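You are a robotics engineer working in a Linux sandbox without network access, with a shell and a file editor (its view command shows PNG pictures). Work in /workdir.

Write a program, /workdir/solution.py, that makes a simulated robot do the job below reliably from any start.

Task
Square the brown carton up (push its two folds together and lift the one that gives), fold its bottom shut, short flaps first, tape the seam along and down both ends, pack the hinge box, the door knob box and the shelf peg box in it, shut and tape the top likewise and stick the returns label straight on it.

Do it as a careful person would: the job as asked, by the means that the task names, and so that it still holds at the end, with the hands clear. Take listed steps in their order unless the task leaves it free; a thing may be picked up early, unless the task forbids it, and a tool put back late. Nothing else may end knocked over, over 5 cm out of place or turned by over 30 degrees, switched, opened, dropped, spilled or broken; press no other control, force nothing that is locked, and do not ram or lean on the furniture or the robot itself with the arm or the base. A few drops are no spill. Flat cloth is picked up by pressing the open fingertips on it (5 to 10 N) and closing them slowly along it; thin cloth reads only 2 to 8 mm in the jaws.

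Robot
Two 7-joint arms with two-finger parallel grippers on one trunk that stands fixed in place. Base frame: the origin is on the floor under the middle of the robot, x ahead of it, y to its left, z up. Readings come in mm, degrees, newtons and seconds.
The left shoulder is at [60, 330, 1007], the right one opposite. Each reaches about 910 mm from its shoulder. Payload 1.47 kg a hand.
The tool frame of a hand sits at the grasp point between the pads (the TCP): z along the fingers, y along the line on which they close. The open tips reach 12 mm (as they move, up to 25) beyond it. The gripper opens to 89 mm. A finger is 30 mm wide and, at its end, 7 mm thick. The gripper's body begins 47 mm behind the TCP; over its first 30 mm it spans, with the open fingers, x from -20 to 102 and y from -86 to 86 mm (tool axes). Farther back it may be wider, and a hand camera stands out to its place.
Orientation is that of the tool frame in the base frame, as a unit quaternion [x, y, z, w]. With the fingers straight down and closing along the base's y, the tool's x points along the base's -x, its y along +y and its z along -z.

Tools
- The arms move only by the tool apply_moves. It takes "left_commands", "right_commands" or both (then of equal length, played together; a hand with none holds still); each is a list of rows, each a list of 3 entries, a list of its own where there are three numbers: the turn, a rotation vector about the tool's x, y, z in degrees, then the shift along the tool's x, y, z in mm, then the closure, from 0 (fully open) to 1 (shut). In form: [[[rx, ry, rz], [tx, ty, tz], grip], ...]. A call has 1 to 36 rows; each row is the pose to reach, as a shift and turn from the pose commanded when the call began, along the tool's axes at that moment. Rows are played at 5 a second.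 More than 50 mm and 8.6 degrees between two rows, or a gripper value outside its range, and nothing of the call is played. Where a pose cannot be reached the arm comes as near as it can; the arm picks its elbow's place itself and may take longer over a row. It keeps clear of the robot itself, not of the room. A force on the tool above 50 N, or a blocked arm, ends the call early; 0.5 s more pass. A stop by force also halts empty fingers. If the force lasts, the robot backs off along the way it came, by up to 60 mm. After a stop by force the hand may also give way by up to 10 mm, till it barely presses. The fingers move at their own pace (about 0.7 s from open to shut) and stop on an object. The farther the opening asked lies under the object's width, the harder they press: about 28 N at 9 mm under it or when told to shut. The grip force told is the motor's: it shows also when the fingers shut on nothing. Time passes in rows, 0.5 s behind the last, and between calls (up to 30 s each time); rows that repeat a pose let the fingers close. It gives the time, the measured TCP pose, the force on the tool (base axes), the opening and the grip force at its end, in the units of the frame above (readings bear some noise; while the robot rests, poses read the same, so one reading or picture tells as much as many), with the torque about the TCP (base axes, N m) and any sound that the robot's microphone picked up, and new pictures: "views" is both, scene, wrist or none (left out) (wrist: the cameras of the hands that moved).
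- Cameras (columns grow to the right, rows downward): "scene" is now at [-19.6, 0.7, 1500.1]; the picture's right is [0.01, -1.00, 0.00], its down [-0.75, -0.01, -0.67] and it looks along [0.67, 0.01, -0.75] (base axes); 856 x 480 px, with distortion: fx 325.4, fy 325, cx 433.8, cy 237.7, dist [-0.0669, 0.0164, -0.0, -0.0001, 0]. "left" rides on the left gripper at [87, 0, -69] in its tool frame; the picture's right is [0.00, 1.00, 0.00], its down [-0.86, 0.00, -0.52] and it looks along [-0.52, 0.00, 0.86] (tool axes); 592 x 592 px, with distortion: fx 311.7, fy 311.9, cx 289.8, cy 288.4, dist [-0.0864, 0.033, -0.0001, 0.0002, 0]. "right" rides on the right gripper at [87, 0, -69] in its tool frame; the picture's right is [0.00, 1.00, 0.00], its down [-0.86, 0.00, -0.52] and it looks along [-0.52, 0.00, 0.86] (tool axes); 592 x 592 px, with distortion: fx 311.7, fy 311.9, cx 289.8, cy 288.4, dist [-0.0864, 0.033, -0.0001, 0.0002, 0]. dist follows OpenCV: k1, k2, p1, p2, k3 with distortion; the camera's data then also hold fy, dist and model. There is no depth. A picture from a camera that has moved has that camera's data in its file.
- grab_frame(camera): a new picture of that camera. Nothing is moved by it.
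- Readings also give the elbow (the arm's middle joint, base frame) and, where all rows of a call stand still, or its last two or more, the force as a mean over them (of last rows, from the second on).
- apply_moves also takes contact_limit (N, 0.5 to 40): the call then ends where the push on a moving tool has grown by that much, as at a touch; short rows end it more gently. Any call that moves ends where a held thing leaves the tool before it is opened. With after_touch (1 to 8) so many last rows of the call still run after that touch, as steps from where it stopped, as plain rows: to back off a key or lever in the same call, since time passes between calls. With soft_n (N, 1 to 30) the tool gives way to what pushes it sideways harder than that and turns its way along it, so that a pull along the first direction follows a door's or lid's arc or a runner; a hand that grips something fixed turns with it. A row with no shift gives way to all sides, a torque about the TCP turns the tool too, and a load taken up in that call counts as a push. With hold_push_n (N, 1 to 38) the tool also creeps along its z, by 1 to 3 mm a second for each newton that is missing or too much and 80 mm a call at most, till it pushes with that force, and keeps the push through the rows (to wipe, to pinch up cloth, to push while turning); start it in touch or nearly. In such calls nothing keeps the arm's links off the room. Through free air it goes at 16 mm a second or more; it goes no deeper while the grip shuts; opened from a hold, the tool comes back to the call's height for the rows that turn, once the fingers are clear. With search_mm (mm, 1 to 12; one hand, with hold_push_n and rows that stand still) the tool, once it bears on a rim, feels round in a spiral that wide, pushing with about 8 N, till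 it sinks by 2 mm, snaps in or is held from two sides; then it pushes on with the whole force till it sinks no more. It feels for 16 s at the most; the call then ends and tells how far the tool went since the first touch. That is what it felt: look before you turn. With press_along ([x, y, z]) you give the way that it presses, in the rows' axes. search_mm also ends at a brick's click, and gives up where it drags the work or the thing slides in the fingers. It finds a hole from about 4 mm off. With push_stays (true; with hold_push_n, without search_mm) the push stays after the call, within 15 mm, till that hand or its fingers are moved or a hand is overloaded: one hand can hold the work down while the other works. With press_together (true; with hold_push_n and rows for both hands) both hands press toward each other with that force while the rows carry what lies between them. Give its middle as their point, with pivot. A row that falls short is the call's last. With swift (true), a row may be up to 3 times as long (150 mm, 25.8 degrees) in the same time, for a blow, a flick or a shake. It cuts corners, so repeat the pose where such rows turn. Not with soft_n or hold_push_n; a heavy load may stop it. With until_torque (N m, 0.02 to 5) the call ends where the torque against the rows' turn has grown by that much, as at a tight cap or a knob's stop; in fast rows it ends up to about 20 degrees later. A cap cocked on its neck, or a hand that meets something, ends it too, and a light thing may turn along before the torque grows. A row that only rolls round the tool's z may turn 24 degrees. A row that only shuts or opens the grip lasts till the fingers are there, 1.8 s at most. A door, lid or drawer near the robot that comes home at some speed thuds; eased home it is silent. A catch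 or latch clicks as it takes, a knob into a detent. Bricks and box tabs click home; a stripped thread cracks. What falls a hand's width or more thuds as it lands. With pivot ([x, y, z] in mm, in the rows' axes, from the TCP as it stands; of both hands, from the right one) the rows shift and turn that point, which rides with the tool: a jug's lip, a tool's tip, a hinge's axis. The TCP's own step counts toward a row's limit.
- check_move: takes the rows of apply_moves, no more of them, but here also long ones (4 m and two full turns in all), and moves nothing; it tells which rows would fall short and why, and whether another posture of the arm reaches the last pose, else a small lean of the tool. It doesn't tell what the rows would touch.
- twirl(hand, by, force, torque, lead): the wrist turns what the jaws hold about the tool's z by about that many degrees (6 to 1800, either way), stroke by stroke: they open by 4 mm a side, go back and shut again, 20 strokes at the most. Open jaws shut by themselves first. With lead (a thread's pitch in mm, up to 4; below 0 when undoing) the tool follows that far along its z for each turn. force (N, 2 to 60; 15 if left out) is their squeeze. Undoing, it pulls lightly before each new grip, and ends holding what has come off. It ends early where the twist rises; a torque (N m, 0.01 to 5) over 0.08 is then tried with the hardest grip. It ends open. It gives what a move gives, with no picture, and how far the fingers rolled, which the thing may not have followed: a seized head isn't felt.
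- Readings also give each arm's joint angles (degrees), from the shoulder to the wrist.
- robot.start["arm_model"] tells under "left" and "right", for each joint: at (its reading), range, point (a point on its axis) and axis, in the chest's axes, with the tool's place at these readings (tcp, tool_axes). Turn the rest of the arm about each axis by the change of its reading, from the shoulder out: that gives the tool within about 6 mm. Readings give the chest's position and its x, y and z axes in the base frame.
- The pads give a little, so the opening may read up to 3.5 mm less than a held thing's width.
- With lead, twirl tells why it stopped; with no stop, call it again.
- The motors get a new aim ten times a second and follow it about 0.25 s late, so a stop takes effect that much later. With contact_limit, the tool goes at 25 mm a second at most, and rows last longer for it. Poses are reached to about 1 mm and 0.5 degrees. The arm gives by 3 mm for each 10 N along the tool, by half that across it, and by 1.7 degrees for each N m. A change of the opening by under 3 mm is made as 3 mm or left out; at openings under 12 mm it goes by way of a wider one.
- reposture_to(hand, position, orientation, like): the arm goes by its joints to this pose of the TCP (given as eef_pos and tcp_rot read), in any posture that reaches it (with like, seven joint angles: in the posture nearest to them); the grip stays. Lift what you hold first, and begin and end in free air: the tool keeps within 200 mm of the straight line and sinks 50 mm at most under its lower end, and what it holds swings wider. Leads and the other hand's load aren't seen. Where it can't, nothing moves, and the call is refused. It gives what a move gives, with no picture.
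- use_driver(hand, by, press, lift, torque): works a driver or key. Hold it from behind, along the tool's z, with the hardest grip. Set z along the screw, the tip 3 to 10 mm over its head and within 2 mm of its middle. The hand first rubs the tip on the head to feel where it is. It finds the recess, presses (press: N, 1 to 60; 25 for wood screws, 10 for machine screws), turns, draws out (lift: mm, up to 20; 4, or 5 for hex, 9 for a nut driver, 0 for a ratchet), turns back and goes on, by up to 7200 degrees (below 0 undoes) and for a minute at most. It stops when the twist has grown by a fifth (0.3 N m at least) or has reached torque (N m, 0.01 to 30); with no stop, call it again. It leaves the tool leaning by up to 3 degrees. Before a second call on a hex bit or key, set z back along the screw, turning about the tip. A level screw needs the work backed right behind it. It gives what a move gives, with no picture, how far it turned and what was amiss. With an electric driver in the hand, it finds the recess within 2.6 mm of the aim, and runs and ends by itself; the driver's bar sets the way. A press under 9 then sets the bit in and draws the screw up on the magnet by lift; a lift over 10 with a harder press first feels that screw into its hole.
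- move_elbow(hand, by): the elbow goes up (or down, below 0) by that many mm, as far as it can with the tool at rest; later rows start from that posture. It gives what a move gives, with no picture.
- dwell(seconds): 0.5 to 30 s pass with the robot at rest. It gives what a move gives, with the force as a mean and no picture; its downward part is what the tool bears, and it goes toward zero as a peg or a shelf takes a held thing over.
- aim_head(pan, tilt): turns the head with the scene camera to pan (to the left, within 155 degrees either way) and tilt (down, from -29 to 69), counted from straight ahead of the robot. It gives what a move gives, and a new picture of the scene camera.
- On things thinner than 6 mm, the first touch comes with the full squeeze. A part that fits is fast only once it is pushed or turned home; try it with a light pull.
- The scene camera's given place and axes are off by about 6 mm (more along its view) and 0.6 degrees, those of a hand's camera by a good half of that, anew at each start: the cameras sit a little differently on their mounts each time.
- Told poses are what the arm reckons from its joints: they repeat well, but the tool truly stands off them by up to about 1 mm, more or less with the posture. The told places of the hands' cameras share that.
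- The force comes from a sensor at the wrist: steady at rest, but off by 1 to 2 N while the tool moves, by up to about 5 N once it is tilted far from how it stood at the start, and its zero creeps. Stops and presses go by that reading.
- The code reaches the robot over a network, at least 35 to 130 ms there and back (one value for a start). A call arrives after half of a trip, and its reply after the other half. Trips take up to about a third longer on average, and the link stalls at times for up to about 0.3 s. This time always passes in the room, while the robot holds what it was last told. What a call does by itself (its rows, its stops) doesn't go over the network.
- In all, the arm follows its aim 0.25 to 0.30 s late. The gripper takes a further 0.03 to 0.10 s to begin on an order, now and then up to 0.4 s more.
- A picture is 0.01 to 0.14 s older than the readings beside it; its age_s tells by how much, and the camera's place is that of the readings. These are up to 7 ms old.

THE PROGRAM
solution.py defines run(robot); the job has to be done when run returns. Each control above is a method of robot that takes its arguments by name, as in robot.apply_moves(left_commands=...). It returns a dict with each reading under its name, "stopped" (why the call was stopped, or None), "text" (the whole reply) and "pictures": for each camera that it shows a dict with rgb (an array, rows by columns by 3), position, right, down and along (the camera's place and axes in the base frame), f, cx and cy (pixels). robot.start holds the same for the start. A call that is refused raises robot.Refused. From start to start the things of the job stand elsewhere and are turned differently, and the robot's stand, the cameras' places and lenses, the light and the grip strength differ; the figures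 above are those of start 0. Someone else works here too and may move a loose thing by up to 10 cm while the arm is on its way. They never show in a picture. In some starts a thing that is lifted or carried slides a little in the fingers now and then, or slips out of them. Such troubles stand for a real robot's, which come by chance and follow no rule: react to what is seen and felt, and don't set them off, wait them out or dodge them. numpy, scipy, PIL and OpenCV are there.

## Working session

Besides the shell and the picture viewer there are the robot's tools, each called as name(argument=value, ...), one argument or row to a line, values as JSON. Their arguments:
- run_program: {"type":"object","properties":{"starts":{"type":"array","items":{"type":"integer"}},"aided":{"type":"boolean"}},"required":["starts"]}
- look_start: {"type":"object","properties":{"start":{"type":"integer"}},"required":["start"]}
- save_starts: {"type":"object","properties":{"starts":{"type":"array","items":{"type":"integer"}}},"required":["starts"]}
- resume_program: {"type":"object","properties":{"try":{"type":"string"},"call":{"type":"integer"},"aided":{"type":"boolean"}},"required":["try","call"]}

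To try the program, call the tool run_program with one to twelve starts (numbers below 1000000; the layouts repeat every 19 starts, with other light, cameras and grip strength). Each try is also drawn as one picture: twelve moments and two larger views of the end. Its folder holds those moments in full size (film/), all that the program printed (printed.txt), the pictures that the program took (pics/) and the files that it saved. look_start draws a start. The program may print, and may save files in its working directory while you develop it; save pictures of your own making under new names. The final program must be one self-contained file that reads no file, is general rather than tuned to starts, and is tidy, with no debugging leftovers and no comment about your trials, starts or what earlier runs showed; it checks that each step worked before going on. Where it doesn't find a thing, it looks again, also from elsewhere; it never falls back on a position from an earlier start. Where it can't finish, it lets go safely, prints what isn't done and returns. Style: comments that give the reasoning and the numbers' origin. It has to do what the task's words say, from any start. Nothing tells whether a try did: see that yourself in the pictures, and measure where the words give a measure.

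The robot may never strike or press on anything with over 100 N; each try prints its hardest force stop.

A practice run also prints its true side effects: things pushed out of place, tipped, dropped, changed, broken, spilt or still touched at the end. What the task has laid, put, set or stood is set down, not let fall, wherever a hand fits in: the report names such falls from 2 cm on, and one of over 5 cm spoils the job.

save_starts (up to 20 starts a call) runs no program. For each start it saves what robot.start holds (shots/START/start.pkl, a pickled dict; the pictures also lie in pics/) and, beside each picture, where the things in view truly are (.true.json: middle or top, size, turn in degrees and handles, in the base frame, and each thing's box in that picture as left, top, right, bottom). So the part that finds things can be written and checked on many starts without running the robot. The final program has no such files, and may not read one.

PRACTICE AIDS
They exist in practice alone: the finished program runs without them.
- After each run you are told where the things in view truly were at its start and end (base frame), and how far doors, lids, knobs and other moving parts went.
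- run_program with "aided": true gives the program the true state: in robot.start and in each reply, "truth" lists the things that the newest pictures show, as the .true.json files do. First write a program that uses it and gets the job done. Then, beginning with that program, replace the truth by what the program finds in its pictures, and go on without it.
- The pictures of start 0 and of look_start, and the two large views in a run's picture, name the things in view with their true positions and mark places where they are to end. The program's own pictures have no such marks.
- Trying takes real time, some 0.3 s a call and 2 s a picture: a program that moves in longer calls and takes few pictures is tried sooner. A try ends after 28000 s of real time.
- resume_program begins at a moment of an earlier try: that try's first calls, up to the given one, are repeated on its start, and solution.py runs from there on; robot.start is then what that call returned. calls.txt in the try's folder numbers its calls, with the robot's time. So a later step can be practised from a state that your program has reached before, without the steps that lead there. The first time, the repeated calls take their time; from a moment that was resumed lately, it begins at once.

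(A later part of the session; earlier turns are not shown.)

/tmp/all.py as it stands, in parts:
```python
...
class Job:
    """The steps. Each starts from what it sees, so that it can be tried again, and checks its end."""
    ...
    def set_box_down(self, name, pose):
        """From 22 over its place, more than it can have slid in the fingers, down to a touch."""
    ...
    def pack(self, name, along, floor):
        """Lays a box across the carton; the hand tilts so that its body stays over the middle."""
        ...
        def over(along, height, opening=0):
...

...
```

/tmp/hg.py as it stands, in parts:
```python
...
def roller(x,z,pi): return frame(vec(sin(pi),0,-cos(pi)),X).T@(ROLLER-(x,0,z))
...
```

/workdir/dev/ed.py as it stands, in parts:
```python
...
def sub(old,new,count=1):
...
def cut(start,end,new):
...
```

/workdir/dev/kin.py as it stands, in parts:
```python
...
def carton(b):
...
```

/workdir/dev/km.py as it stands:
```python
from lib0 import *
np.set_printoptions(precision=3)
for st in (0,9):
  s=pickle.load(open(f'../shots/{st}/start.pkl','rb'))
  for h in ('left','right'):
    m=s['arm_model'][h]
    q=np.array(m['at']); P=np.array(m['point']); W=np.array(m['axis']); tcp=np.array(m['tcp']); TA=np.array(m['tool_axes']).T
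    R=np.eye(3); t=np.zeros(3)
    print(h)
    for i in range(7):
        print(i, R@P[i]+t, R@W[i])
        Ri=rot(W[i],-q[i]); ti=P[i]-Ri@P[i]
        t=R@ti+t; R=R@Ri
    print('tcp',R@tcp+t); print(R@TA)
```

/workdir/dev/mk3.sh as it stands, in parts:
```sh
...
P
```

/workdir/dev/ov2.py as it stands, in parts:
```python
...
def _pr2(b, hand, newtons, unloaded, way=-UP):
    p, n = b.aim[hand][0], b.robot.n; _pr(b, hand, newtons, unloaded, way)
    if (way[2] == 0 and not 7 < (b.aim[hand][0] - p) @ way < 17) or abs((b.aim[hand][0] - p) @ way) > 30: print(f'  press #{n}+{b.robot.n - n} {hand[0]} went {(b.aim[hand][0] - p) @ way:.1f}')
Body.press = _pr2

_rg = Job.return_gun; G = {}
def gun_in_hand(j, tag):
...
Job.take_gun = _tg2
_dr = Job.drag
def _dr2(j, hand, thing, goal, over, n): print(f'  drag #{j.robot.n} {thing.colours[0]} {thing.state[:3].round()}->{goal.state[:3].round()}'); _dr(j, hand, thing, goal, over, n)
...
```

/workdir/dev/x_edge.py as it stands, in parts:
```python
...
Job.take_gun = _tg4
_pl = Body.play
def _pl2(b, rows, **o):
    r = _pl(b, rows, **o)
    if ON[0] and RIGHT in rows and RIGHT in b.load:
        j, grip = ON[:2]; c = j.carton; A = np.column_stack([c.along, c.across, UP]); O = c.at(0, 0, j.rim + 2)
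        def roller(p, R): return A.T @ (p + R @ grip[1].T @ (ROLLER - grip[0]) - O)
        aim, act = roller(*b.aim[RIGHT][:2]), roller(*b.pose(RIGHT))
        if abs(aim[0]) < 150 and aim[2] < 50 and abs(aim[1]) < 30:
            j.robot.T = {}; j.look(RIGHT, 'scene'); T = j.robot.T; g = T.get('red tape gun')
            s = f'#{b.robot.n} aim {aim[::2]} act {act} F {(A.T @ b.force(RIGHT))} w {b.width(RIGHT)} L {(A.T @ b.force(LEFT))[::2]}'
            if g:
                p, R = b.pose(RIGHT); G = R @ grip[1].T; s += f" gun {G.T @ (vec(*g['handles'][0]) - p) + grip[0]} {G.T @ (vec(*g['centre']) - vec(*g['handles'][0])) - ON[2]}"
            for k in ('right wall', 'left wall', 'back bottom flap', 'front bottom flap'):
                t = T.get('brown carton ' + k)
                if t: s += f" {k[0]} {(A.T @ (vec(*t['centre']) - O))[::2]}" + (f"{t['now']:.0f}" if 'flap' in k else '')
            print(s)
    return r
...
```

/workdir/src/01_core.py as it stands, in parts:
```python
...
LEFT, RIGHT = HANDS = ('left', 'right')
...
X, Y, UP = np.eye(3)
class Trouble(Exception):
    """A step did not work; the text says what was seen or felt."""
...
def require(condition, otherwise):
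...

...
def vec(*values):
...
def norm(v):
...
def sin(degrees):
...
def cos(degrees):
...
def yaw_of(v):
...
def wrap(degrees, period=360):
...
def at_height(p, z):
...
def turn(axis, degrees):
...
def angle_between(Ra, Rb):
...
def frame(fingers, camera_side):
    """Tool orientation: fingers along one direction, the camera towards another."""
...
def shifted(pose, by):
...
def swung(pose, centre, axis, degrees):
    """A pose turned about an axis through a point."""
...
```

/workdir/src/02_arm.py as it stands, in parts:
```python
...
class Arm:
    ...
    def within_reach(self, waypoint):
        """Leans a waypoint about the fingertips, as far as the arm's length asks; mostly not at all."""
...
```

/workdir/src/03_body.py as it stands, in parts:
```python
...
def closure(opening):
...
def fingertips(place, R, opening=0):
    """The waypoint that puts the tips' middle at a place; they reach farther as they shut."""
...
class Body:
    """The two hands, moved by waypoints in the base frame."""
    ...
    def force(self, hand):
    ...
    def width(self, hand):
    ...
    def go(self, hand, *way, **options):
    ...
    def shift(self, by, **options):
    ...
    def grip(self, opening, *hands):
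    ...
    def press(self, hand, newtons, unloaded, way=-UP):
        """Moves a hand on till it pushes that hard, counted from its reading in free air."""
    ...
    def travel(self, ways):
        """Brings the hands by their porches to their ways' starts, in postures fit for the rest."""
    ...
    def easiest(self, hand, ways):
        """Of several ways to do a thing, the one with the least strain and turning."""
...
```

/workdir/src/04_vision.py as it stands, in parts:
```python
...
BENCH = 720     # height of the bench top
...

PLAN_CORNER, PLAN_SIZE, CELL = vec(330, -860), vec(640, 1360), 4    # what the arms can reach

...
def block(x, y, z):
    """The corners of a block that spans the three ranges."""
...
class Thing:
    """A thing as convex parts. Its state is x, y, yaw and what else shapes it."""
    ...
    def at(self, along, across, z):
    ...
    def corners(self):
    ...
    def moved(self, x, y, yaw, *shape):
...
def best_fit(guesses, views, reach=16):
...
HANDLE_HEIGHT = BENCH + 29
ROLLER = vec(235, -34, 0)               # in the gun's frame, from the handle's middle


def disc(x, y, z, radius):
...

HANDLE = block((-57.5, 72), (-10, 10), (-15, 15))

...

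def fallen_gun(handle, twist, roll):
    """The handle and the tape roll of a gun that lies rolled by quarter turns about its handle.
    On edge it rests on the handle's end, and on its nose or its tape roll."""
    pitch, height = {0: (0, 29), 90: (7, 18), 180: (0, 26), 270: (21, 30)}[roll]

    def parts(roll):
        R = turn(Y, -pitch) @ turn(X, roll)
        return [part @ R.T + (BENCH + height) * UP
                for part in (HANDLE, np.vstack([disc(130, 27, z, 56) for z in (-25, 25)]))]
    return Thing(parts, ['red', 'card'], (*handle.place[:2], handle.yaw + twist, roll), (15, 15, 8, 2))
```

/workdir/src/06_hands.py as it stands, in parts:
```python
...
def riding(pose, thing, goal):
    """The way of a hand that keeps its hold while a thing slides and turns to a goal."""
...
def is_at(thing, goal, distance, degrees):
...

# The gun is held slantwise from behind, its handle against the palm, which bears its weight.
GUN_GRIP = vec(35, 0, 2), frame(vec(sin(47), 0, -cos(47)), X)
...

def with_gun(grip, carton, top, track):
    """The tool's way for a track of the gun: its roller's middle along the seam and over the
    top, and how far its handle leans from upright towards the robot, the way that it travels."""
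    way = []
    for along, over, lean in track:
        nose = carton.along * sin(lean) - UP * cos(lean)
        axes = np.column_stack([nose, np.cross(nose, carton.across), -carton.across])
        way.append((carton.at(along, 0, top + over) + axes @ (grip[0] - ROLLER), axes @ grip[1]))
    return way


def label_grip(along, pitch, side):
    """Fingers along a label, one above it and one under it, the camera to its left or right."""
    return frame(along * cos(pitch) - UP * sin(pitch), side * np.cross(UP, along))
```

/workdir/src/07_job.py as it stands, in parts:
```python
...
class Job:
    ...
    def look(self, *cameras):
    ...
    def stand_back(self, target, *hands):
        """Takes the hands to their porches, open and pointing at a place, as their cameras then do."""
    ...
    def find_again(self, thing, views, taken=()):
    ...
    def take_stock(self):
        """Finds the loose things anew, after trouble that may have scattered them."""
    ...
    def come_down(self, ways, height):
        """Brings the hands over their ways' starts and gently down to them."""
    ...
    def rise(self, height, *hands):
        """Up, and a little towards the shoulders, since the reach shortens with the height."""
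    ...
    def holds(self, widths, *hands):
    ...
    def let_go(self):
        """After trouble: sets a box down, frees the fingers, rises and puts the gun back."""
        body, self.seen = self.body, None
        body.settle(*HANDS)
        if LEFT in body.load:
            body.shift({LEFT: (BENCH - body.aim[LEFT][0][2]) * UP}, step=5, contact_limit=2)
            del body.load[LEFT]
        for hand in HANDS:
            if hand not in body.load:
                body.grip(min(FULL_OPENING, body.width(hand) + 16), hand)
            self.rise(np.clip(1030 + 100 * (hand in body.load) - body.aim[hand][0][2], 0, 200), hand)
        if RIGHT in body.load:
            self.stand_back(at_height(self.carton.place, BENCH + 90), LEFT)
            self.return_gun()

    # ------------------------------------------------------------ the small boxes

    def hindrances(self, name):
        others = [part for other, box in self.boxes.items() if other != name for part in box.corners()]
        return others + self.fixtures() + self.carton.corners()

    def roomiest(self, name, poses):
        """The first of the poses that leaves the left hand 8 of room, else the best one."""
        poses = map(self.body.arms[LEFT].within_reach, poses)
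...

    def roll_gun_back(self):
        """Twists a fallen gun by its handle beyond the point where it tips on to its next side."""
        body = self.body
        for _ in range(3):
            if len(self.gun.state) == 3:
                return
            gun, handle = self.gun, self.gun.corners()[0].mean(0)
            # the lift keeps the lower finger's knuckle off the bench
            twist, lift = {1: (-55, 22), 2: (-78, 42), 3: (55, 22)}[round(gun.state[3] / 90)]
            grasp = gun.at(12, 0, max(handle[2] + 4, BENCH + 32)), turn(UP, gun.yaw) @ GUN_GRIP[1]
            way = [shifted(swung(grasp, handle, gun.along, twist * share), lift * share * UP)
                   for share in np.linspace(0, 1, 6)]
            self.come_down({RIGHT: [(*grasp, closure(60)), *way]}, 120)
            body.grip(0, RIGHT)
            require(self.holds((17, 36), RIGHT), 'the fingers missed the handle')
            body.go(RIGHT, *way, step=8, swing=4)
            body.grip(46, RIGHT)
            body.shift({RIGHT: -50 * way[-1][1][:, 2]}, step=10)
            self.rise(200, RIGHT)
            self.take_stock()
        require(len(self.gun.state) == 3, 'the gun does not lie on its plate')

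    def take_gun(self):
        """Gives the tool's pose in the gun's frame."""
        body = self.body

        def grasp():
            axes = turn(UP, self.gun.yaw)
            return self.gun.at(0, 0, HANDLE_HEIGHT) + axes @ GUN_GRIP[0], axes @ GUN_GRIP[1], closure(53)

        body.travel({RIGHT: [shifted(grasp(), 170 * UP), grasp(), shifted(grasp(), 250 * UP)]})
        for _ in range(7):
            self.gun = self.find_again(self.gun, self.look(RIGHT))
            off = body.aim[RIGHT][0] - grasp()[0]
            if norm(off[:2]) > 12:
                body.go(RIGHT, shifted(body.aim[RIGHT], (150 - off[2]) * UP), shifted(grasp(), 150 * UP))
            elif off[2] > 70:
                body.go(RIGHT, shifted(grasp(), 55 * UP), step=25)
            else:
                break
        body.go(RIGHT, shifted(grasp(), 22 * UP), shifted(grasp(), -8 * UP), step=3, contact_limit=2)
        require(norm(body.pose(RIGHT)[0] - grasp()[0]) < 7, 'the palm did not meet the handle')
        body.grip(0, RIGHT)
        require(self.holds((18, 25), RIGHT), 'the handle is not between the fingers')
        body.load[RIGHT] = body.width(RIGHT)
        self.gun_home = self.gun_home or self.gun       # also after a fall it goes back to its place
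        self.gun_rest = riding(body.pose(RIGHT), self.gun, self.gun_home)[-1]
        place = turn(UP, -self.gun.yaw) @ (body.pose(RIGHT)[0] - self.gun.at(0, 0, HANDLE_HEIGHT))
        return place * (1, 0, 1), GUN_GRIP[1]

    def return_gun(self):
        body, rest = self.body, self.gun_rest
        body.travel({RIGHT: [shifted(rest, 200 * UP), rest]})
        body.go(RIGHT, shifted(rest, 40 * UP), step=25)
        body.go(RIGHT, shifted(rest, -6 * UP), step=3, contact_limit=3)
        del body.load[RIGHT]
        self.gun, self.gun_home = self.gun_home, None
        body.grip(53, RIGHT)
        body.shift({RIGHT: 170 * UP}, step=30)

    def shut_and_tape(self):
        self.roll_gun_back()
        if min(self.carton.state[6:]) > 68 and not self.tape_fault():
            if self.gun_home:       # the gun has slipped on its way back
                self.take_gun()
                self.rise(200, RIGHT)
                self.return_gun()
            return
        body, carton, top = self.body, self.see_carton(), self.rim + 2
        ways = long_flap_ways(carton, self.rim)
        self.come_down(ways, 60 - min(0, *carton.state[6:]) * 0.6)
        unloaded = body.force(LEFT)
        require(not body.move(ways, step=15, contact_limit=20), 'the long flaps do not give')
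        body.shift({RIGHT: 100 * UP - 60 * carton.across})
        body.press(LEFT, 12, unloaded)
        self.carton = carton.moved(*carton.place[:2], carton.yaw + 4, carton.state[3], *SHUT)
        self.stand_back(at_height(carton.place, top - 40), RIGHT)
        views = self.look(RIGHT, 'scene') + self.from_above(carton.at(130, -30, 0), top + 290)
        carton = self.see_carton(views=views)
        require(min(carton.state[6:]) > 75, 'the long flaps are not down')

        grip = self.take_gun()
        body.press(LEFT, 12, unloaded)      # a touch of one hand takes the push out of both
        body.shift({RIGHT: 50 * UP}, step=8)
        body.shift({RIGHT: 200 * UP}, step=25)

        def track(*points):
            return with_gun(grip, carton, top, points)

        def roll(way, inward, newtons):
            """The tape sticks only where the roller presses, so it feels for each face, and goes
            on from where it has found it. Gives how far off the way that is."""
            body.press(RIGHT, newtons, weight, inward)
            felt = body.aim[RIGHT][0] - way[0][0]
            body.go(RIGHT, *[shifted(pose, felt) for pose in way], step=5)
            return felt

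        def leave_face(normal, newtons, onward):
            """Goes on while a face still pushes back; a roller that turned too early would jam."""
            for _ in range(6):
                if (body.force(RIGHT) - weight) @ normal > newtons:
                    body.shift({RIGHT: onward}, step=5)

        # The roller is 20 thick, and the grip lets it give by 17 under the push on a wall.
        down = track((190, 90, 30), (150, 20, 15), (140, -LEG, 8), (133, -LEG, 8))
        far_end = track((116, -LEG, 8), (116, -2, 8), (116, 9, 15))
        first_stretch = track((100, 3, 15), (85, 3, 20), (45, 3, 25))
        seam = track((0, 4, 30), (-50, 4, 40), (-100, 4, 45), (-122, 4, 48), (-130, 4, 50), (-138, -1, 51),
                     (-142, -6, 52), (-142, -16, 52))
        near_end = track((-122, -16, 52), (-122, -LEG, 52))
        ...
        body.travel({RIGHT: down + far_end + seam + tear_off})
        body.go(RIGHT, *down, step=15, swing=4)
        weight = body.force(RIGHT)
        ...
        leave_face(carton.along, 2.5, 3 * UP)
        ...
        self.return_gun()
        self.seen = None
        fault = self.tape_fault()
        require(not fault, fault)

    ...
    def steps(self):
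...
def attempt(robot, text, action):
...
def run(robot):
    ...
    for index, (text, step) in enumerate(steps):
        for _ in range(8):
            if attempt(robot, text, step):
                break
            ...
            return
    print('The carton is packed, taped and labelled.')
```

View /workdir/v/a.png

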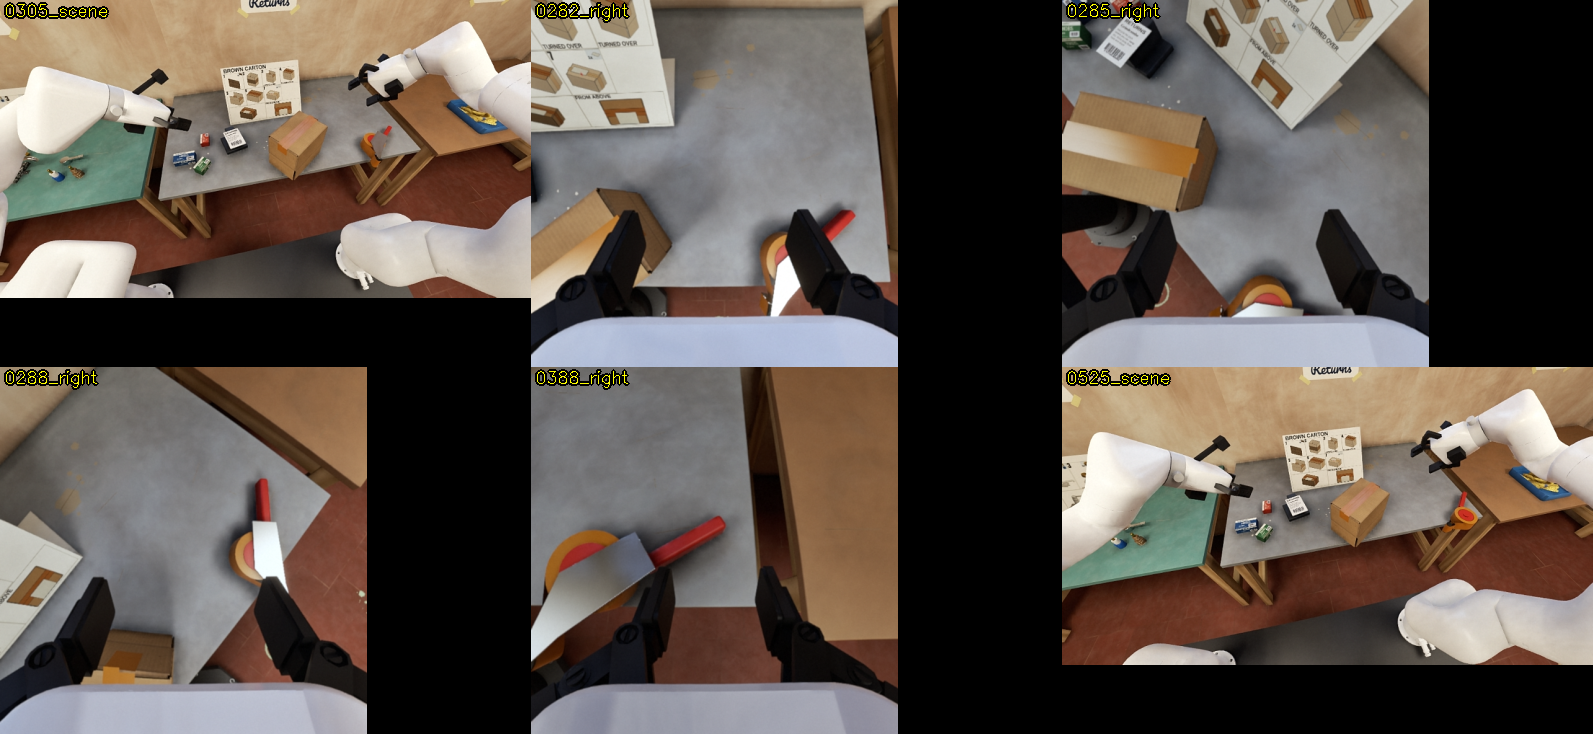

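```bash
cd /workdir; cp -r src /tmp/src_0130; cat dev/ed.py; cat > dev/e36.py <<'E'
exec(open('/workdir/dev/ed.py').read())
# ---- the gun's pose in the fingers
sub("""ROLLER = vec(235, -34, 0)               # in the gun's frame, from the handle's middle
""", """ROLLER = vec(239.5, -34, 0)             # in the gun's frame, from the handle's middle
""")
sub("PLAN_CORNER, PLAN_SIZE, CELL = vec(330, -860), vec(640, 1360), 4    # what the arms can reach",
    "PLAN_CORNER, PLAN_SIZE, CELL = vec(330, -980), vec(640, 1480), 4    # what the arms can reach")
cut("HANDLE = block((-57.5, 72)", "def fallen_gun(", '''HANDLE, HUB = block((-57.5, 72), (-10, 10), (-15, 15)), disc(130, 25.5, 25.5, 36.5)


def tape_gun():
    """Its red parts: the handle, whose middle is its place, and the roll's hub."""
    parts = [part + HANDLE_HEIGHT * UP for part in (HANDLE, HUB)]
    return Thing(lambda: parts, ['red'], (0, 0, 0), (15, 15, 8))


def gun_grip(x, z, pitch=47, twist=0):
    """The tool's pose in the gun's frame. The gun is held slantwise from behind, its handle against
    the palm, which bears its weight; it can slide and droop between the pads, and twist a little."""
    return vec(x, 0, z), turn(UP, -twist) @ frame(vec(sin(pitch), 0, -cos(pitch)), X)


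def held_gun(pose, z):
    """The red parts in a hand. Its state ends with the camera's sideways error and the grip."""
    def parts(error, *grip):
        place, R = gun_grip(*grip)
        return [pose[0] + (part - place - error * Y) @ R @ pose[1].T for part in (HANDLE, HUB)]
    return Thing(parts, ['red'], (0, 0, 0, 0, 33, z, 47, 0), (0.01, 0.01, 0.01, 3, 8, 8, 8, 3))


''')
cut("# The gun is held slantwise from behind", "def with_gun(", '''GUN_GRIP = gun_grip(35, 2)
LEG = 45        # how far down each end the roller goes


def gun_grasp(gun):
    axes = turn(UP, gun.yaw)
    return gun.at(0, 0, HANDLE_HEIGHT) + axes @ GUN_GRIP[0], axes @ GUN_GRIP[1], closure(53)


''')
cut("def with_gun(", "def label_grip(", '''def taping_ways(grip, carton, top):
    """The tool's ways: down beyond the far end, up that wall and on to the top, along the seam
    and over the near edge, down that wall, and away, which cuts the tape.

    Each point has the roller's middle along the seam and over the top, and how far the handle leans
    towards the robot. The roller's radius is 11.5; it gives by 2.2 mm for each newton from a wall,
    and by 0.8 from the top. It goes lightly over the far edge, where the flaps' ends make a step."""
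    def pose(along, over, lean):
        nose = carton.along * sin(lean) - UP * cos(lean)
        axes = np.column_stack([nose, np.cross(nose, carton.across), -carton.across])
        return carton.at(along, 0, top + over) + axes @ (grip[0] - ROLLER), axes @ grip[1]

    return [[pose(*point) for point in track] for track in (
        [(190, 90, 30), (150, 20, 15), (140, -LEG, 8), (133, -LEG, 8)],
        [(110, -LEG, 8), (110, -4, 8), (110, 8, 15)],
        [(100, 8, 15), (92, 3, 17), (80, 2, 20), (45, 2, 25)],
        [(0, 2, 30), (-50, 2, 40), (-100, 2, 45), (-120, 2, 48), (-127, 2, 50), (-135, -3, 51),
         (-138, -8, 52), (-138, -18, 52)],
        [(-118, -18, 52), (-118, -LEG, 52)],
        [(-146, -LEG, 52), (-196, -43, 52), (-230, -25, 52)])]


''')
cut("    def roll_gun_back(self):", "    def take_gun(self):", '''    def slide_gun_home(self):
        """Pinches its handle from above, and slides it by a quarter turn at most."""
        body, gun, home = self.body, self.gun, self.gun_home
        goal = gun.moved(*home.place[:2], gun.yaw + np.clip(wrap(home.yaw - gun.yaw), -90, 90))
        place = gun.at(30, 0, max(gun.corners()[0][:, 2].mean() + 6, BENCH + 32))
        way = body.easiest(RIGHT, [riding((place, frame(-UP, side * gun.along)), gun, goal) for side in (1, -1)])
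        self.handle_gun(way, -UP)

    def roll_gun_back(self):
        """Twists it by its handle beyond the point where it tips on to its next side."""
        gun, handle = self.gun, self.gun.corners()[0].mean(0)
        # the lift keeps the lower finger's knuckle off the bench
        twist, lift = {1: (-55, 22), 2: (-78, 42), 3: (55, 22)}[round(gun.state[3] / 90)]
        grasp = gun.at(12, 0, max(handle[2] + 4, BENCH + 32)), gun_grasp(gun)[1]
        way = [shifted(swung(grasp, handle, gun.along, twist * share), lift * share * UP)
               for share in np.linspace(0, 1, 6)]
        self.handle_gun(way, way[-1][1][:, 2])

    def handle_gun(self, way, inward):
        body = self.body
        self.come_down({RIGHT: [(*way[0], closure(60)), *way]}, 120)
        body.grip(0, RIGHT)
        require(self.holds((17, 36), RIGHT), 'the fingers missed the handle')
        body.go(RIGHT, *way, step=8, swing=4)
        body.grip(46, RIGHT)
        body.shift({RIGHT: -50 * inward}, step=10)
        self.rise(200, RIGHT)
        self.take_stock()

    def right_gun(self):
        """After a fall it may lie on any side, and where the hand cannot come at it from behind."""
        for _ in range(6):
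            grasp = gun_grasp(self.gun)
            lean = angle_between(grasp[1], self.body.arms[RIGHT].within_reach(grasp)[1])
            if self.gun_home and (lean > 1 or not is_at(self.gun, self.gun_home, 200, 55)):
                self.slide_gun_home()
            elif len(self.gun.state) > 3:
                self.roll_gun_back()
            else:
                return
        raise Trouble('the gun does not lie ready')

''')
cut('''        """Gives the tool's pose in the gun's frame."""''', "        require(norm(body.pose(RIGHT)[0] - grasp()[0]) < 7", '''        body, grasp = self.body, gun_grasp(self.gun)
        body.travel({RIGHT: [shifted(grasp, 170 * UP), grasp, shifted(grasp, 250 * UP)]})
        for _ in range(7):
            self.gun = self.find_again(self.gun, self.look(RIGHT))
            grasp = gun_grasp(self.gun)
            off = body.aim[RIGHT][0] - grasp[0]
            if norm(off[:2]) > 12:
                body.go(RIGHT, shifted(body.aim[RIGHT], (150 - off[2]) * UP), shifted(grasp, 150 * UP))
            elif off[2] > 70:
                body.go(RIGHT, shifted(grasp, 55 * UP), step=25)
            else:
                break
        body.go(RIGHT, shifted(grasp, 22 * UP), shifted(grasp, -8 * UP), step=3, contact_limit=2)
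''')
sub("grasp()[0]) < 7", "grasp[0]) < 7")
cut("        place = turn(UP, -self.gun.yaw) @ (body.pose(RIGHT)[0]", "    def return_gun(self):", '''
    def see_grip(self):
        """The gun may have slid in the fingers, and each degree of droop puts the tape 3.6 off the seam."""
        gun = best_fit([held_gun(self.body.pose(RIGHT), z) for z in (-1, 12)], self.look(RIGHT), 14)
        require(gun.match > 0.6, 'the gun sits askew in the fingers')
        return gun_grip(*gun.state[4:])

''')
sub("""        self.roll_gun_back()
        if min(self""", """        self.right_gun()
        if min(self""")
cut("        grip = self.take_gun()", "        self.seen = None\n        fault = ", '''        self.take_gun()
        body.press(LEFT, 12, unloaded)      # a touch of one hand takes the push out of both
        body.shift({RIGHT: 50 * UP}, step=8)
        body.shift({RIGHT: 200 * UP}, step=25)
        body.travel({RIGHT: sum(taping_ways(GUN_GRIP, carton, top), [])})
        down, far_end, first_stretch, seam, near_end, tear_off = taping_ways(self.see_grip(), carton, top)

        def roll(way, inward, newtons):
            """The tape sticks only where the roller presses, so it feels for each wall, and goes
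            on from where it has found it."""
            body.press(RIGHT, newtons, weight, inward)
            felt = inward * (inward @ (body.aim[RIGHT][0] - way[0][0]))
            body.go(RIGHT, *[shifted(pose, felt) for pose in way], step=5)

        def leave_face(normal, newtons, onward, steps):
            """Goes on while a face still pushes back; a roller that turned too early would jam."""
            for _ in range(steps):
                if (body.force(RIGHT) - weight) @ normal > newtons:
                    body.shift({RIGHT: onward}, step=5)

        body.go(RIGHT, *down, step=15, swing=4)
        weight = body.force(RIGHT)
        roll(far_end, -carton.along, 7.5)       # a new strip takes from about 4 N on
        body.go(RIGHT, *first_stretch, step=4)
        # The tape now holds the flaps; the left hand makes way, and holds the carton against the roller.
        body.shift({LEFT: 70 * UP - 10 * carton.along + 20 * carton.across})
        R = frame(0.3 * carton.along - carton.across - 1.1 * UP, carton.along)
        self.come_down({LEFT: [fingertips(carton.at(-30, 58, top + 18), R)]}, 50)
        body.press(LEFT, 11, body.force(LEFT))
        body.go(RIGHT, *seam, step=6)
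        leave_face(UP, 6, -10 * carton.along, 6)
        weight = body.force(RIGHT)
        roll(near_end, carton.along, 6)
        with suppress(Shortfall):       # the robot keeps the hand clear of the left forearm
            body.go(RIGHT, *tear_off, step=10)
        body.shift({LEFT: 60 * UP - 25 * carton.along})
        self.stand_back(at_height(carton.place, top - 40), LEFT)
        body.shift({RIGHT: 130 * UP}, step=25)
        self.return_gun()
''')
cut("        def leave_face(", "        body.go(RIGHT, *down, step=15", "")
sub("""        leave_face(UP, 6, -10 * carton.along, 6)
""", """        for _ in range(6):      # it is still on the top if the carton has slid along
            if body.force(RIGHT)[2] - weight[2] > 6:
                body.shift({RIGHT: -10 * carton.along}, step=5)
""")
# ---- letting go
cut("            self.rise(np.clip(1030 + 100 * (hand in body.load)", "    # ------------------------------------------------------------ the small boxes", '''            with suppress(Shortfall):       # it may lie under the other arm
                self.rise(np.clip(1030 + 100 * (hand in body.load) - body.aim[hand][0][2], 0, 200), hand)
            if hand == LEFT and RIGHT in body.load:
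                self.stand_back(at_height(self.carton.place, BENCH + 90), LEFT)
        if RIGHT in body.load:
            self.return_gun()

''')
cut("        for _ in range(8):\n            if attempt(robot, text, step):", "    print('The carton is packed", '''        if not any(attempt(robot, text, step) or recover(robot, job) for _ in range(8) if not job.body.load):
            print('Not done:', '; '.join(text for text, _ in steps[index:]))
            return
''')
E
echo
```

```text
import glob
def sub(old,new,count=1):
    hits=[f for f in sorted(glob.glob('/workdir/src/0*.py')) if old in open(f).read()]
    assert len(hits)==1,(len(hits),old[:70]); s=open(hits[0]).read(); assert count==0 or s.count(old)==count,(s.count(old),old[:70]); open(hits[0],'w').write(s.replace(old,new))
def cut(start,end,new):
    hits=[f for f in sorted(glob.glob('/workdir/src/0*.py')) if start in open(f).read()]
    assert len(hits)==1,(len(hits),start[:70]); s=open(hits[0]).read(); assert s.count(start)==1,start; a=s.index(start); b=s.index(end,a+1) if end else len(s); open(hits[0],'w').write(s[:a]+new+s[b:])
```

```bash
cd /workdir; python3 - <<'E'
s=open('dev/e36.py').read()
a=s.index('cut("        for _ in range(8):\\n            if attempt'); s=s[:a]
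s+='''cut("def run(robot):", None, \'\'\'def persist(robot, job, text, step):
    """Tries a step again after trouble, as long as the hands get free."""
    for _ in range(8):
        if attempt(robot, text, step):
            return True
        risen = any(attempt(robot, 'letting go', job.let_go) for _ in range(3))
        if job.body.load:
            break
        if risen and job.sites:
            attempt(robot, 'looking round', job.take_stock)
    return False


def run(robot):
    job = Job(robot)
    steps = job.steps()
    for index, (text, step) in enumerate(steps):
        if not persist(robot, job, text, step):
            print('Not done:', '; '.join(text for text, _ in steps[index:]))
            return
    print('The carton is packed, taped and labelled.')
\'\'\')
sub("""        way = body.easiest(RIGHT, [riding((place, frame(-UP, side * gun.along)), gun, goal) for side in (1, -1)])
        self.handle_gun(way, -UP)
""", """        sides = (-1,) if gun.corners()[1][:, 2].max() > BENCH + 70 else (1, -1)     # clear of a roll on edge
        ways = [riding((place, frame(-UP, side * gun.along)), gun, goal) for side in sides]
        self.handle_gun(body.easiest(RIGHT, ways), -UP)
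""")
# ---- packing
sub("""    def pack(self, name, along, floor):
        \\"\\"\\"Lays a box across the carton; the hand tilts so that its body stays over the middle.\\"\\"\\"
""", """    def pack(self, name, along, floor, gap=0):
        \\"\\"\\"Lays a box across the carton; the hand tilts so that its body stays over the middle.
        The gap that the inner finger needs is closed afterwards, by sliding the box by its top.\\"\\"\\"
""")
sub("""carton.at(along, 6, floor), -carton.across, 9 * np.sign(along))""", """carton.at(along + gap, 6, floor), -carton.across, 9 * np.sign(along))""")
sub("""        self.set_box_down(pose)
        body.go(LEFT, over())
""", """        self.set_box_down(pose)
        if gap:
            body.grip(0, LEFT)
            body.press(LEFT, 4.5, body.force(LEFT))
            body.shift({LEFT: -(gap + 2) * carton.along}, step=3)
            self.rise(30, LEFT)
        body.go(LEFT, over())
""")
sub("""        # Two boxes lie side by side on the short flaps, 9 over the bench; the third lies on them.
""", """        # Two boxes lie side by side on the short flaps, 9 over the bench; the third lies on them.
        # They have to stay within 56 of the middle, since the top's short flaps swing in that far.
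""")
sub("'hinge box', -29, BENCH + 9)", "'hinge box', -24, BENCH + 9)")
sub("'door knob box', 36, BENCH + 9)", "'door knob box', 26, BENCH + 9, 15)")
'''
open('dev/e36.py','w').write(s)
E
python3 dev/e36.py && cat src/0*.py > /tmp/all.py && python3 -m pyflakes /tmp/all.py; awk 'length>110' /tmp/all.py; cat dev/M; grep -n "with_gun\|take_gun\|GUN_GRIP\|roll_gun" dev/mock.py dev/km.py dev/ov2.py
```

```text
#!/bin/bash
cd /workdir; export OMP_NUM_THREADS=1
python3 dev/mock.py $1 0 1 2 3 4 5 6 7 8 9 > /tmp/m1.txt 2>&1 & python3 dev/mock.py $1 10 11 12 13 14 15 16 17 18 > /tmp/m2.txt 2>&1; wait; cat /tmp/m1.txt /tmp/m2.txt | sed 's/  */ /g;s/\[ /[/g' | cut -c1-170
dev/ov2.py:93:_tg = Job.take_gun
dev/ov2.py:96:Job.take_gun = _tg2
python3.13: No module named pyflakes
```

```bash
cd /workdir; python3 - <<'E'
s=open('dev/ov2.py').read()
a=s.index("_rg = Job.return_gun"); b=s.index("_dr = Job.drag")
s=s[:a]+'''_sg = Job.see_grip
def _sg2(j):
    j.grip = g = _sg(j); pitch = np.degrees(np.arctan2(g[1][2, 0], g[1][0, 0])); tw = -yaw_of(g[1][:, 0])
    if abs(g[0][0] - 34) > 3 or abs(pitch - 47) > 1 or abs(tw) > 1 or VERBOSE: print(f'  grip #{j.robot.n} {g[0][::2]} pitch {pitch:.1f} twist {tw:.1f}')
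    return g
Job.see_grip = _sg2
'''+s[b:]
s=s.replace("if (way[2] == 0 and not 7 < (b.aim[hand][0] - p) @ way < 17)","if (way[2] == 0 and not 13 < (b.aim[hand][0] - p) @ way < 27)")
open('dev/ov2.py','w').write(s)
open('dev/x_edge.py','w').write('''_pl = Body.play
JOB = []
_sg3 = Job.see_grip
def _sg4(j): JOB[:] = [j]; j.robot.keep = False; return _sg3(j)
Job.see_grip = _sg4
def _pl2(b, rows, **o):
    r = _pl(b, rows, **o)
    if JOB and RIGHT in rows and RIGHT in b.load:
        j = JOB[0]; grip = j.grip; c = j.carton; A = np.column_stack([c.along, c.across, UP]); O = c.at(0, 0, j.rim + 2)
        def roller(p, R): return A.T @ (p + R @ grip[1].T @ (ROLLER - grip[0]) - O)
        aim, act = roller(*b.aim[RIGHT][:2]), roller(*b.pose(RIGHT))
        if abs(aim[0]) < 150 and aim[2] < 50 and abs(aim[1]) < 30:
            print(f'#{b.robot.n} aim {aim[::2]} act {act} F {(A.T @ b.force(RIGHT))} w {b.width(RIGHT)}')
    return r
Body.play = _pl2
''')
E
sed -n 1,80p dev/mock.py | cut -c1-220
```

```text
exec(open('/workdir/dev/o2.py').read())
class Fake:
    class Refused(Exception): pass
    def __init__(s, start):
        s.start=dict(start); s.arm={h:Arm(start,h) for h in HANDS}; s.q={h:np.array([start[h+'_joint angles']],float) for h in HANDS}
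        s.cmd={h:(np.array(start[h+'_eef_pos']),Rotation.from_quat(start[h+'_tcp_rot']).as_matrix()) for h in HANDS}; s.w={h:88.8 for h in HANDS}; s.n=0; s.rows=0; s.reset(); s.trace=[]; s.plan={h:'' for h in HANDS}
    def reset(s): s.worst={h:(0,'') for h in HANDS}; s.hops={h:0 for h in HANDS}
    def rep(s):
        r={'text':'','stopped':None}; s.n+=1
        for h in HANDS:
            p,R,_,_=s.arm[h].forward(s.q[h]); r[h+'_eef_pos']=p[0]; r[h+'_tcp_rot']=Rotation.from_matrix(R[0]).as_quat(); r[h+'_ft_force']=np.zeros(3); r[h+'_width']=s.w[h]; r[h+'_joint angles']=s.q[h][0]
        return r
    def apply_moves(s,**kw):
        for h in HANDS:
            if h+'_commands' not in kw: continue
            p0,R0=s.cmd[h]; a=s.arm[h]
            for rv,t,g in kw[h+'_commands']:
                assert -1e-9<=g<=1,g
                pose=(p0+R0@t,R0@Rotation.from_rotvec(rv,degrees=True).as_matrix()); s.rows+=1
                assert norm(pose[0]-s.cmd[h][0])<50 and angle_between(pose[1],s.cmd[h][1])<8.6,(norm(pose[0]-s.cmd[h][0]),angle_between(pose[1],s.cmd[h][1]))
                q,miss,JJ,pts=a.approach(s.q[h],pose,4); s.q[h]=q; s.cmd[h]=pose; s.w[h]=88.8*(1-g)
                room=np.minimum(q-a.low,a.high-q).min(); ag=np.sqrt(abs(np.linalg.eigvalsh(JJ)[0,0])); el=pts[0,3]-a.shoulder
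                c={'miss':max(0,miss[0]-1)*2,'lim':max(0,15-room)/5,'sing':max(0,.16-ag)*20,'low':max(0,60-el[2])/40,'in':max(0,-max(90,el[0])-a.side*el[1])/30}
                if sum(c.values())>s.worst[h][0]:
                    f=sys._getframe()
                    while f.f_back and (not isinstance(f.f_locals.get('self'),Job) or f.f_code.co_name in ('rise','come_down','pinch','unpinch')): f=f.f_back
                    s.worst[h]=(sum(c.values()),f"{max(c,key=c.get)}@{f.f_code.co_name}+{f.f_lineno-f.f_code.co_firstlineno} p={pose[0].round().astype(int)} q={q[0].round().astype(int)} {s.plan[h]}")
        return s.rep()
    def reposture_to(s,hand,position,like,orientation):
        s.q[hand]=np.array([like]); s.cmd[hand]=(np.array(position),Rotation.from_quat(orientation).as_matrix()); s.hops[hand]+=1; return s.rep()
def require(c,t): pass
Job.look=lambda s,*c:[]
Job.see_carton=lambda s,*r,views=None:(views is not None or s.carton_views(), s.carton)[1]
Job.find_again=lambda s,t,v,k=():t
Job.holds=lambda *a:True
_dr=Job.drag
Job.drag=lambda s,h,t,g,*a:(t.colours[0]!='card' and print('  drag',t.colours[0],t.state.round(),g.state.round()),_dr(s,h,t,g,*a))
Body.press=lambda *a:None
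class Dummy:
    def shows(s,*a): return np.ones(1)*.5
    def camera(s): return np.zeros(3),0
    def warmth(s,p): return np.zeros(len(p))
Job.look=lambda s,*c:[Dummy()]
def _ito(j):
    j.carton_views(); j.flips=getattr(j,'flips',0)+1
    if j.flips>1: j.carton=j.seen=standing_carton(TOP_RIM,j.sites['packing'].place,j.sites['packing'].yaw)
    return j.flips>1
Job.is_turned_over=_ito
Body.force=lambda s,h: (Fake.F if sys._getframe(1).f_code.co_name=='push' else np.zeros(3))
Fake.F=np.array([0,-20.,0])
_cp=Body.change_posture
def _cp2(b,hand,way):
    q0=b.joints(hand)[0]; n=b.robot.n; _cp(b,hand,way)
    b.robot.plan[hand]=f"plan {b.burden(hand,b.joints(hand),b.aim[hand],way)[0]:.1f} hops {b.robot.n-n}"
Body.change_posture=_cp2
def mock(L,limit=1.0):
    st=pickle.load(open(f'/workdir/shots/{L}/start.pkl','rb')); r=Fake(st); j=Job(r)
    S,j.bench,_=pickle.load(open(f'/workdir/dev/lay{L}.pkl','rb'))
    j.gun=tape_gun().moved(*S['gun']); j.label=label_sheet(FEEDER_TOP).moved(*S['label'][:2],wrap(S['label'][2],180)); f=S['flat']
    j.carton=flat_carton().moved(*f[:2],wrap(f[2]+90,180)-90); j.boxes={n:small_box(n).moved(*S[n]) for n in BOXES}; j.choose_sites()
    j.body.travel({h:[(*camera_pose(vec(570,150 if h==LEFT else -420,1190),vec(577,142 if h==LEFT else -428,1090),heading(-50)),0)] for h in HANDS}); j.stand_back(vec(620,-150,720),*HANDS)
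    if '-s' in sys.argv: print(L,'flat',j.carton.state.round().astype(int),*[x.state.round().astype(int) for x in j.sites.values()]); return
    for t,step in j.steps()[1:]:
        r.reset()
        try: step()
        except Trouble as e: h=LEFT if 'left' in str(e) else RIGHT; print(L,t[:28],'TROUBLE',h[0],r.worst[h][1]); break
        for h in HANDS:
            if r.worst[h][0]>limit: print(L,t[:28],h[0],f'{r.worst[h][0]:.1f}',r.worst[h][1])
    if '-v' in sys.argv: print(L,'calls',r.n,'rows',r.rows)
if __name__=='__main__':
    for L in sys.argv[2:]:
        if L[0]!='-': mock(int(L),float(sys.argv[1]))
```

```bash
cd /workdir; sed -i 's/^Job.holds=lambda \*a:True/Job.holds=lambda *a:True\nJob.see_grip=lambda s:GUN_GRIP/' dev/mock.py; dev/M 4; dev/mk3.sh ALLOW=5 x_edge.py; tail -3 solution.py
```

```text
1 squaring the carton up l 4.4 low@square_up+36 p=[653 -171 735] q=[9 92 64 43 -22 48 -167] plan 3.8 hops 4
 drag red [669. 206. -176.] [657. 254. -176.]
 drag green [711. 107. -20.] [699. 131. -20.]
3 shutting and taping the top l 6.8 in@shut_and_tape+12 p=[581 -115 858] q=[-101 -54 123 83 54 55 169] plan 9.0 hops 2
5 shutting and taping the top r 16.7 miss@return_gun+2 p=[500 -420 1200] q=[-144 -46 119 48 156 -95 17] plan 3.4 hops 4
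 drag green [642. 78. -42.] [606. 102. -42.]
8 shutting and taping the top l 5.5 in@shut_and_tape+12 p=[519 -206 846] q=[-97 -58 126 76 57 58 158] plan 7.2 hops 2
10 shutting and taping the top r 14.0 miss@shut_and_tape+51 p=[324 52 953] q=[44 42 52 115 90 -95 84] plan 5.2 hops 4
 drag blue [647. 110. -74.] [611. 110. -74.]
 drag blue [534. 31. -88.] [510. 67. -88.]
16 shutting and taping the top l 6.4 in@shut_and_tape+12 p=[549 -135 858] q=[-94 -55 118 86 59 57 165] plan 8.7 hops 2
            print(f'#{b.robot.n} aim {aim[::2]} act {act} F {(A.T @ b.force(RIGHT))} w {b.width(RIGHT)}')
    return r
Body.play = _pl2
```

```bash
cd /workdir; cat > dev/e37.py <<'E'
exec(open('/workdir/dev/ed.py').read())
sub("""        [(-146, -LEG, 52), (-196, -43, 52), (-230, -25, 52)])]""", """        [(-146, -LEG, 52), (-196, -43, 52), (-220, -20, 52)],
        [(-231, -3, 52), (-231, 77, 45)])]""")
sub("""down that wall, and away, which cuts the tape.
""", """down that wall, away, which cuts the tape, and up.
""")
sub("""        down, far_end, first_stretch, seam, near_end, tear_off = taping_ways(self.see_grip(), carton, top)
""", """        down, far_end, first_stretch, seam, near_end, tear_off, up = taping_ways(self.see_grip(), carton, top)
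""")
sub("""        body.shift({RIGHT: 130 * UP}, step=25)
""", """        body.go(RIGHT, *up, step=15)
""")
E
python3 dev/e37.py; dev/M 4; dev/mk3.sh ALLOW=5 x_edge.py; cat src/0*.py | awk 'length>110'
```

```text
1 squaring the carton up l 4.4 low@square_up+36 p=[653 -171 735] q=[9 92 64 43 -22 48 -167] plan 3.8 hops 4
 drag red [669. 206. -176.] [657. 254. -176.]
 drag green [711. 107. -20.] [699. 131. -20.]
3 shutting and taping the top l 6.8 in@shut_and_tape+12 p=[581 -115 858] q=[-101 -54 123 83 54 55 169] plan 9.0 hops 2
 drag green [642. 78. -42.] [606. 102. -42.]
8 shutting and taping the top l 5.5 in@shut_and_tape+12 p=[519 -206 846] q=[-97 -58 126 76 57 58 158] plan 7.2 hops 2
 drag blue [647. 110. -74.] [611. 110. -74.]
 drag blue [534. 31. -88.] [510. 67. -88.]
16 shutting and taping the top l 6.4 in@shut_and_tape+12 p=[549 -135 858] q=[-94 -55 118 86 59 57 165] plan 8.7 hops 2
```

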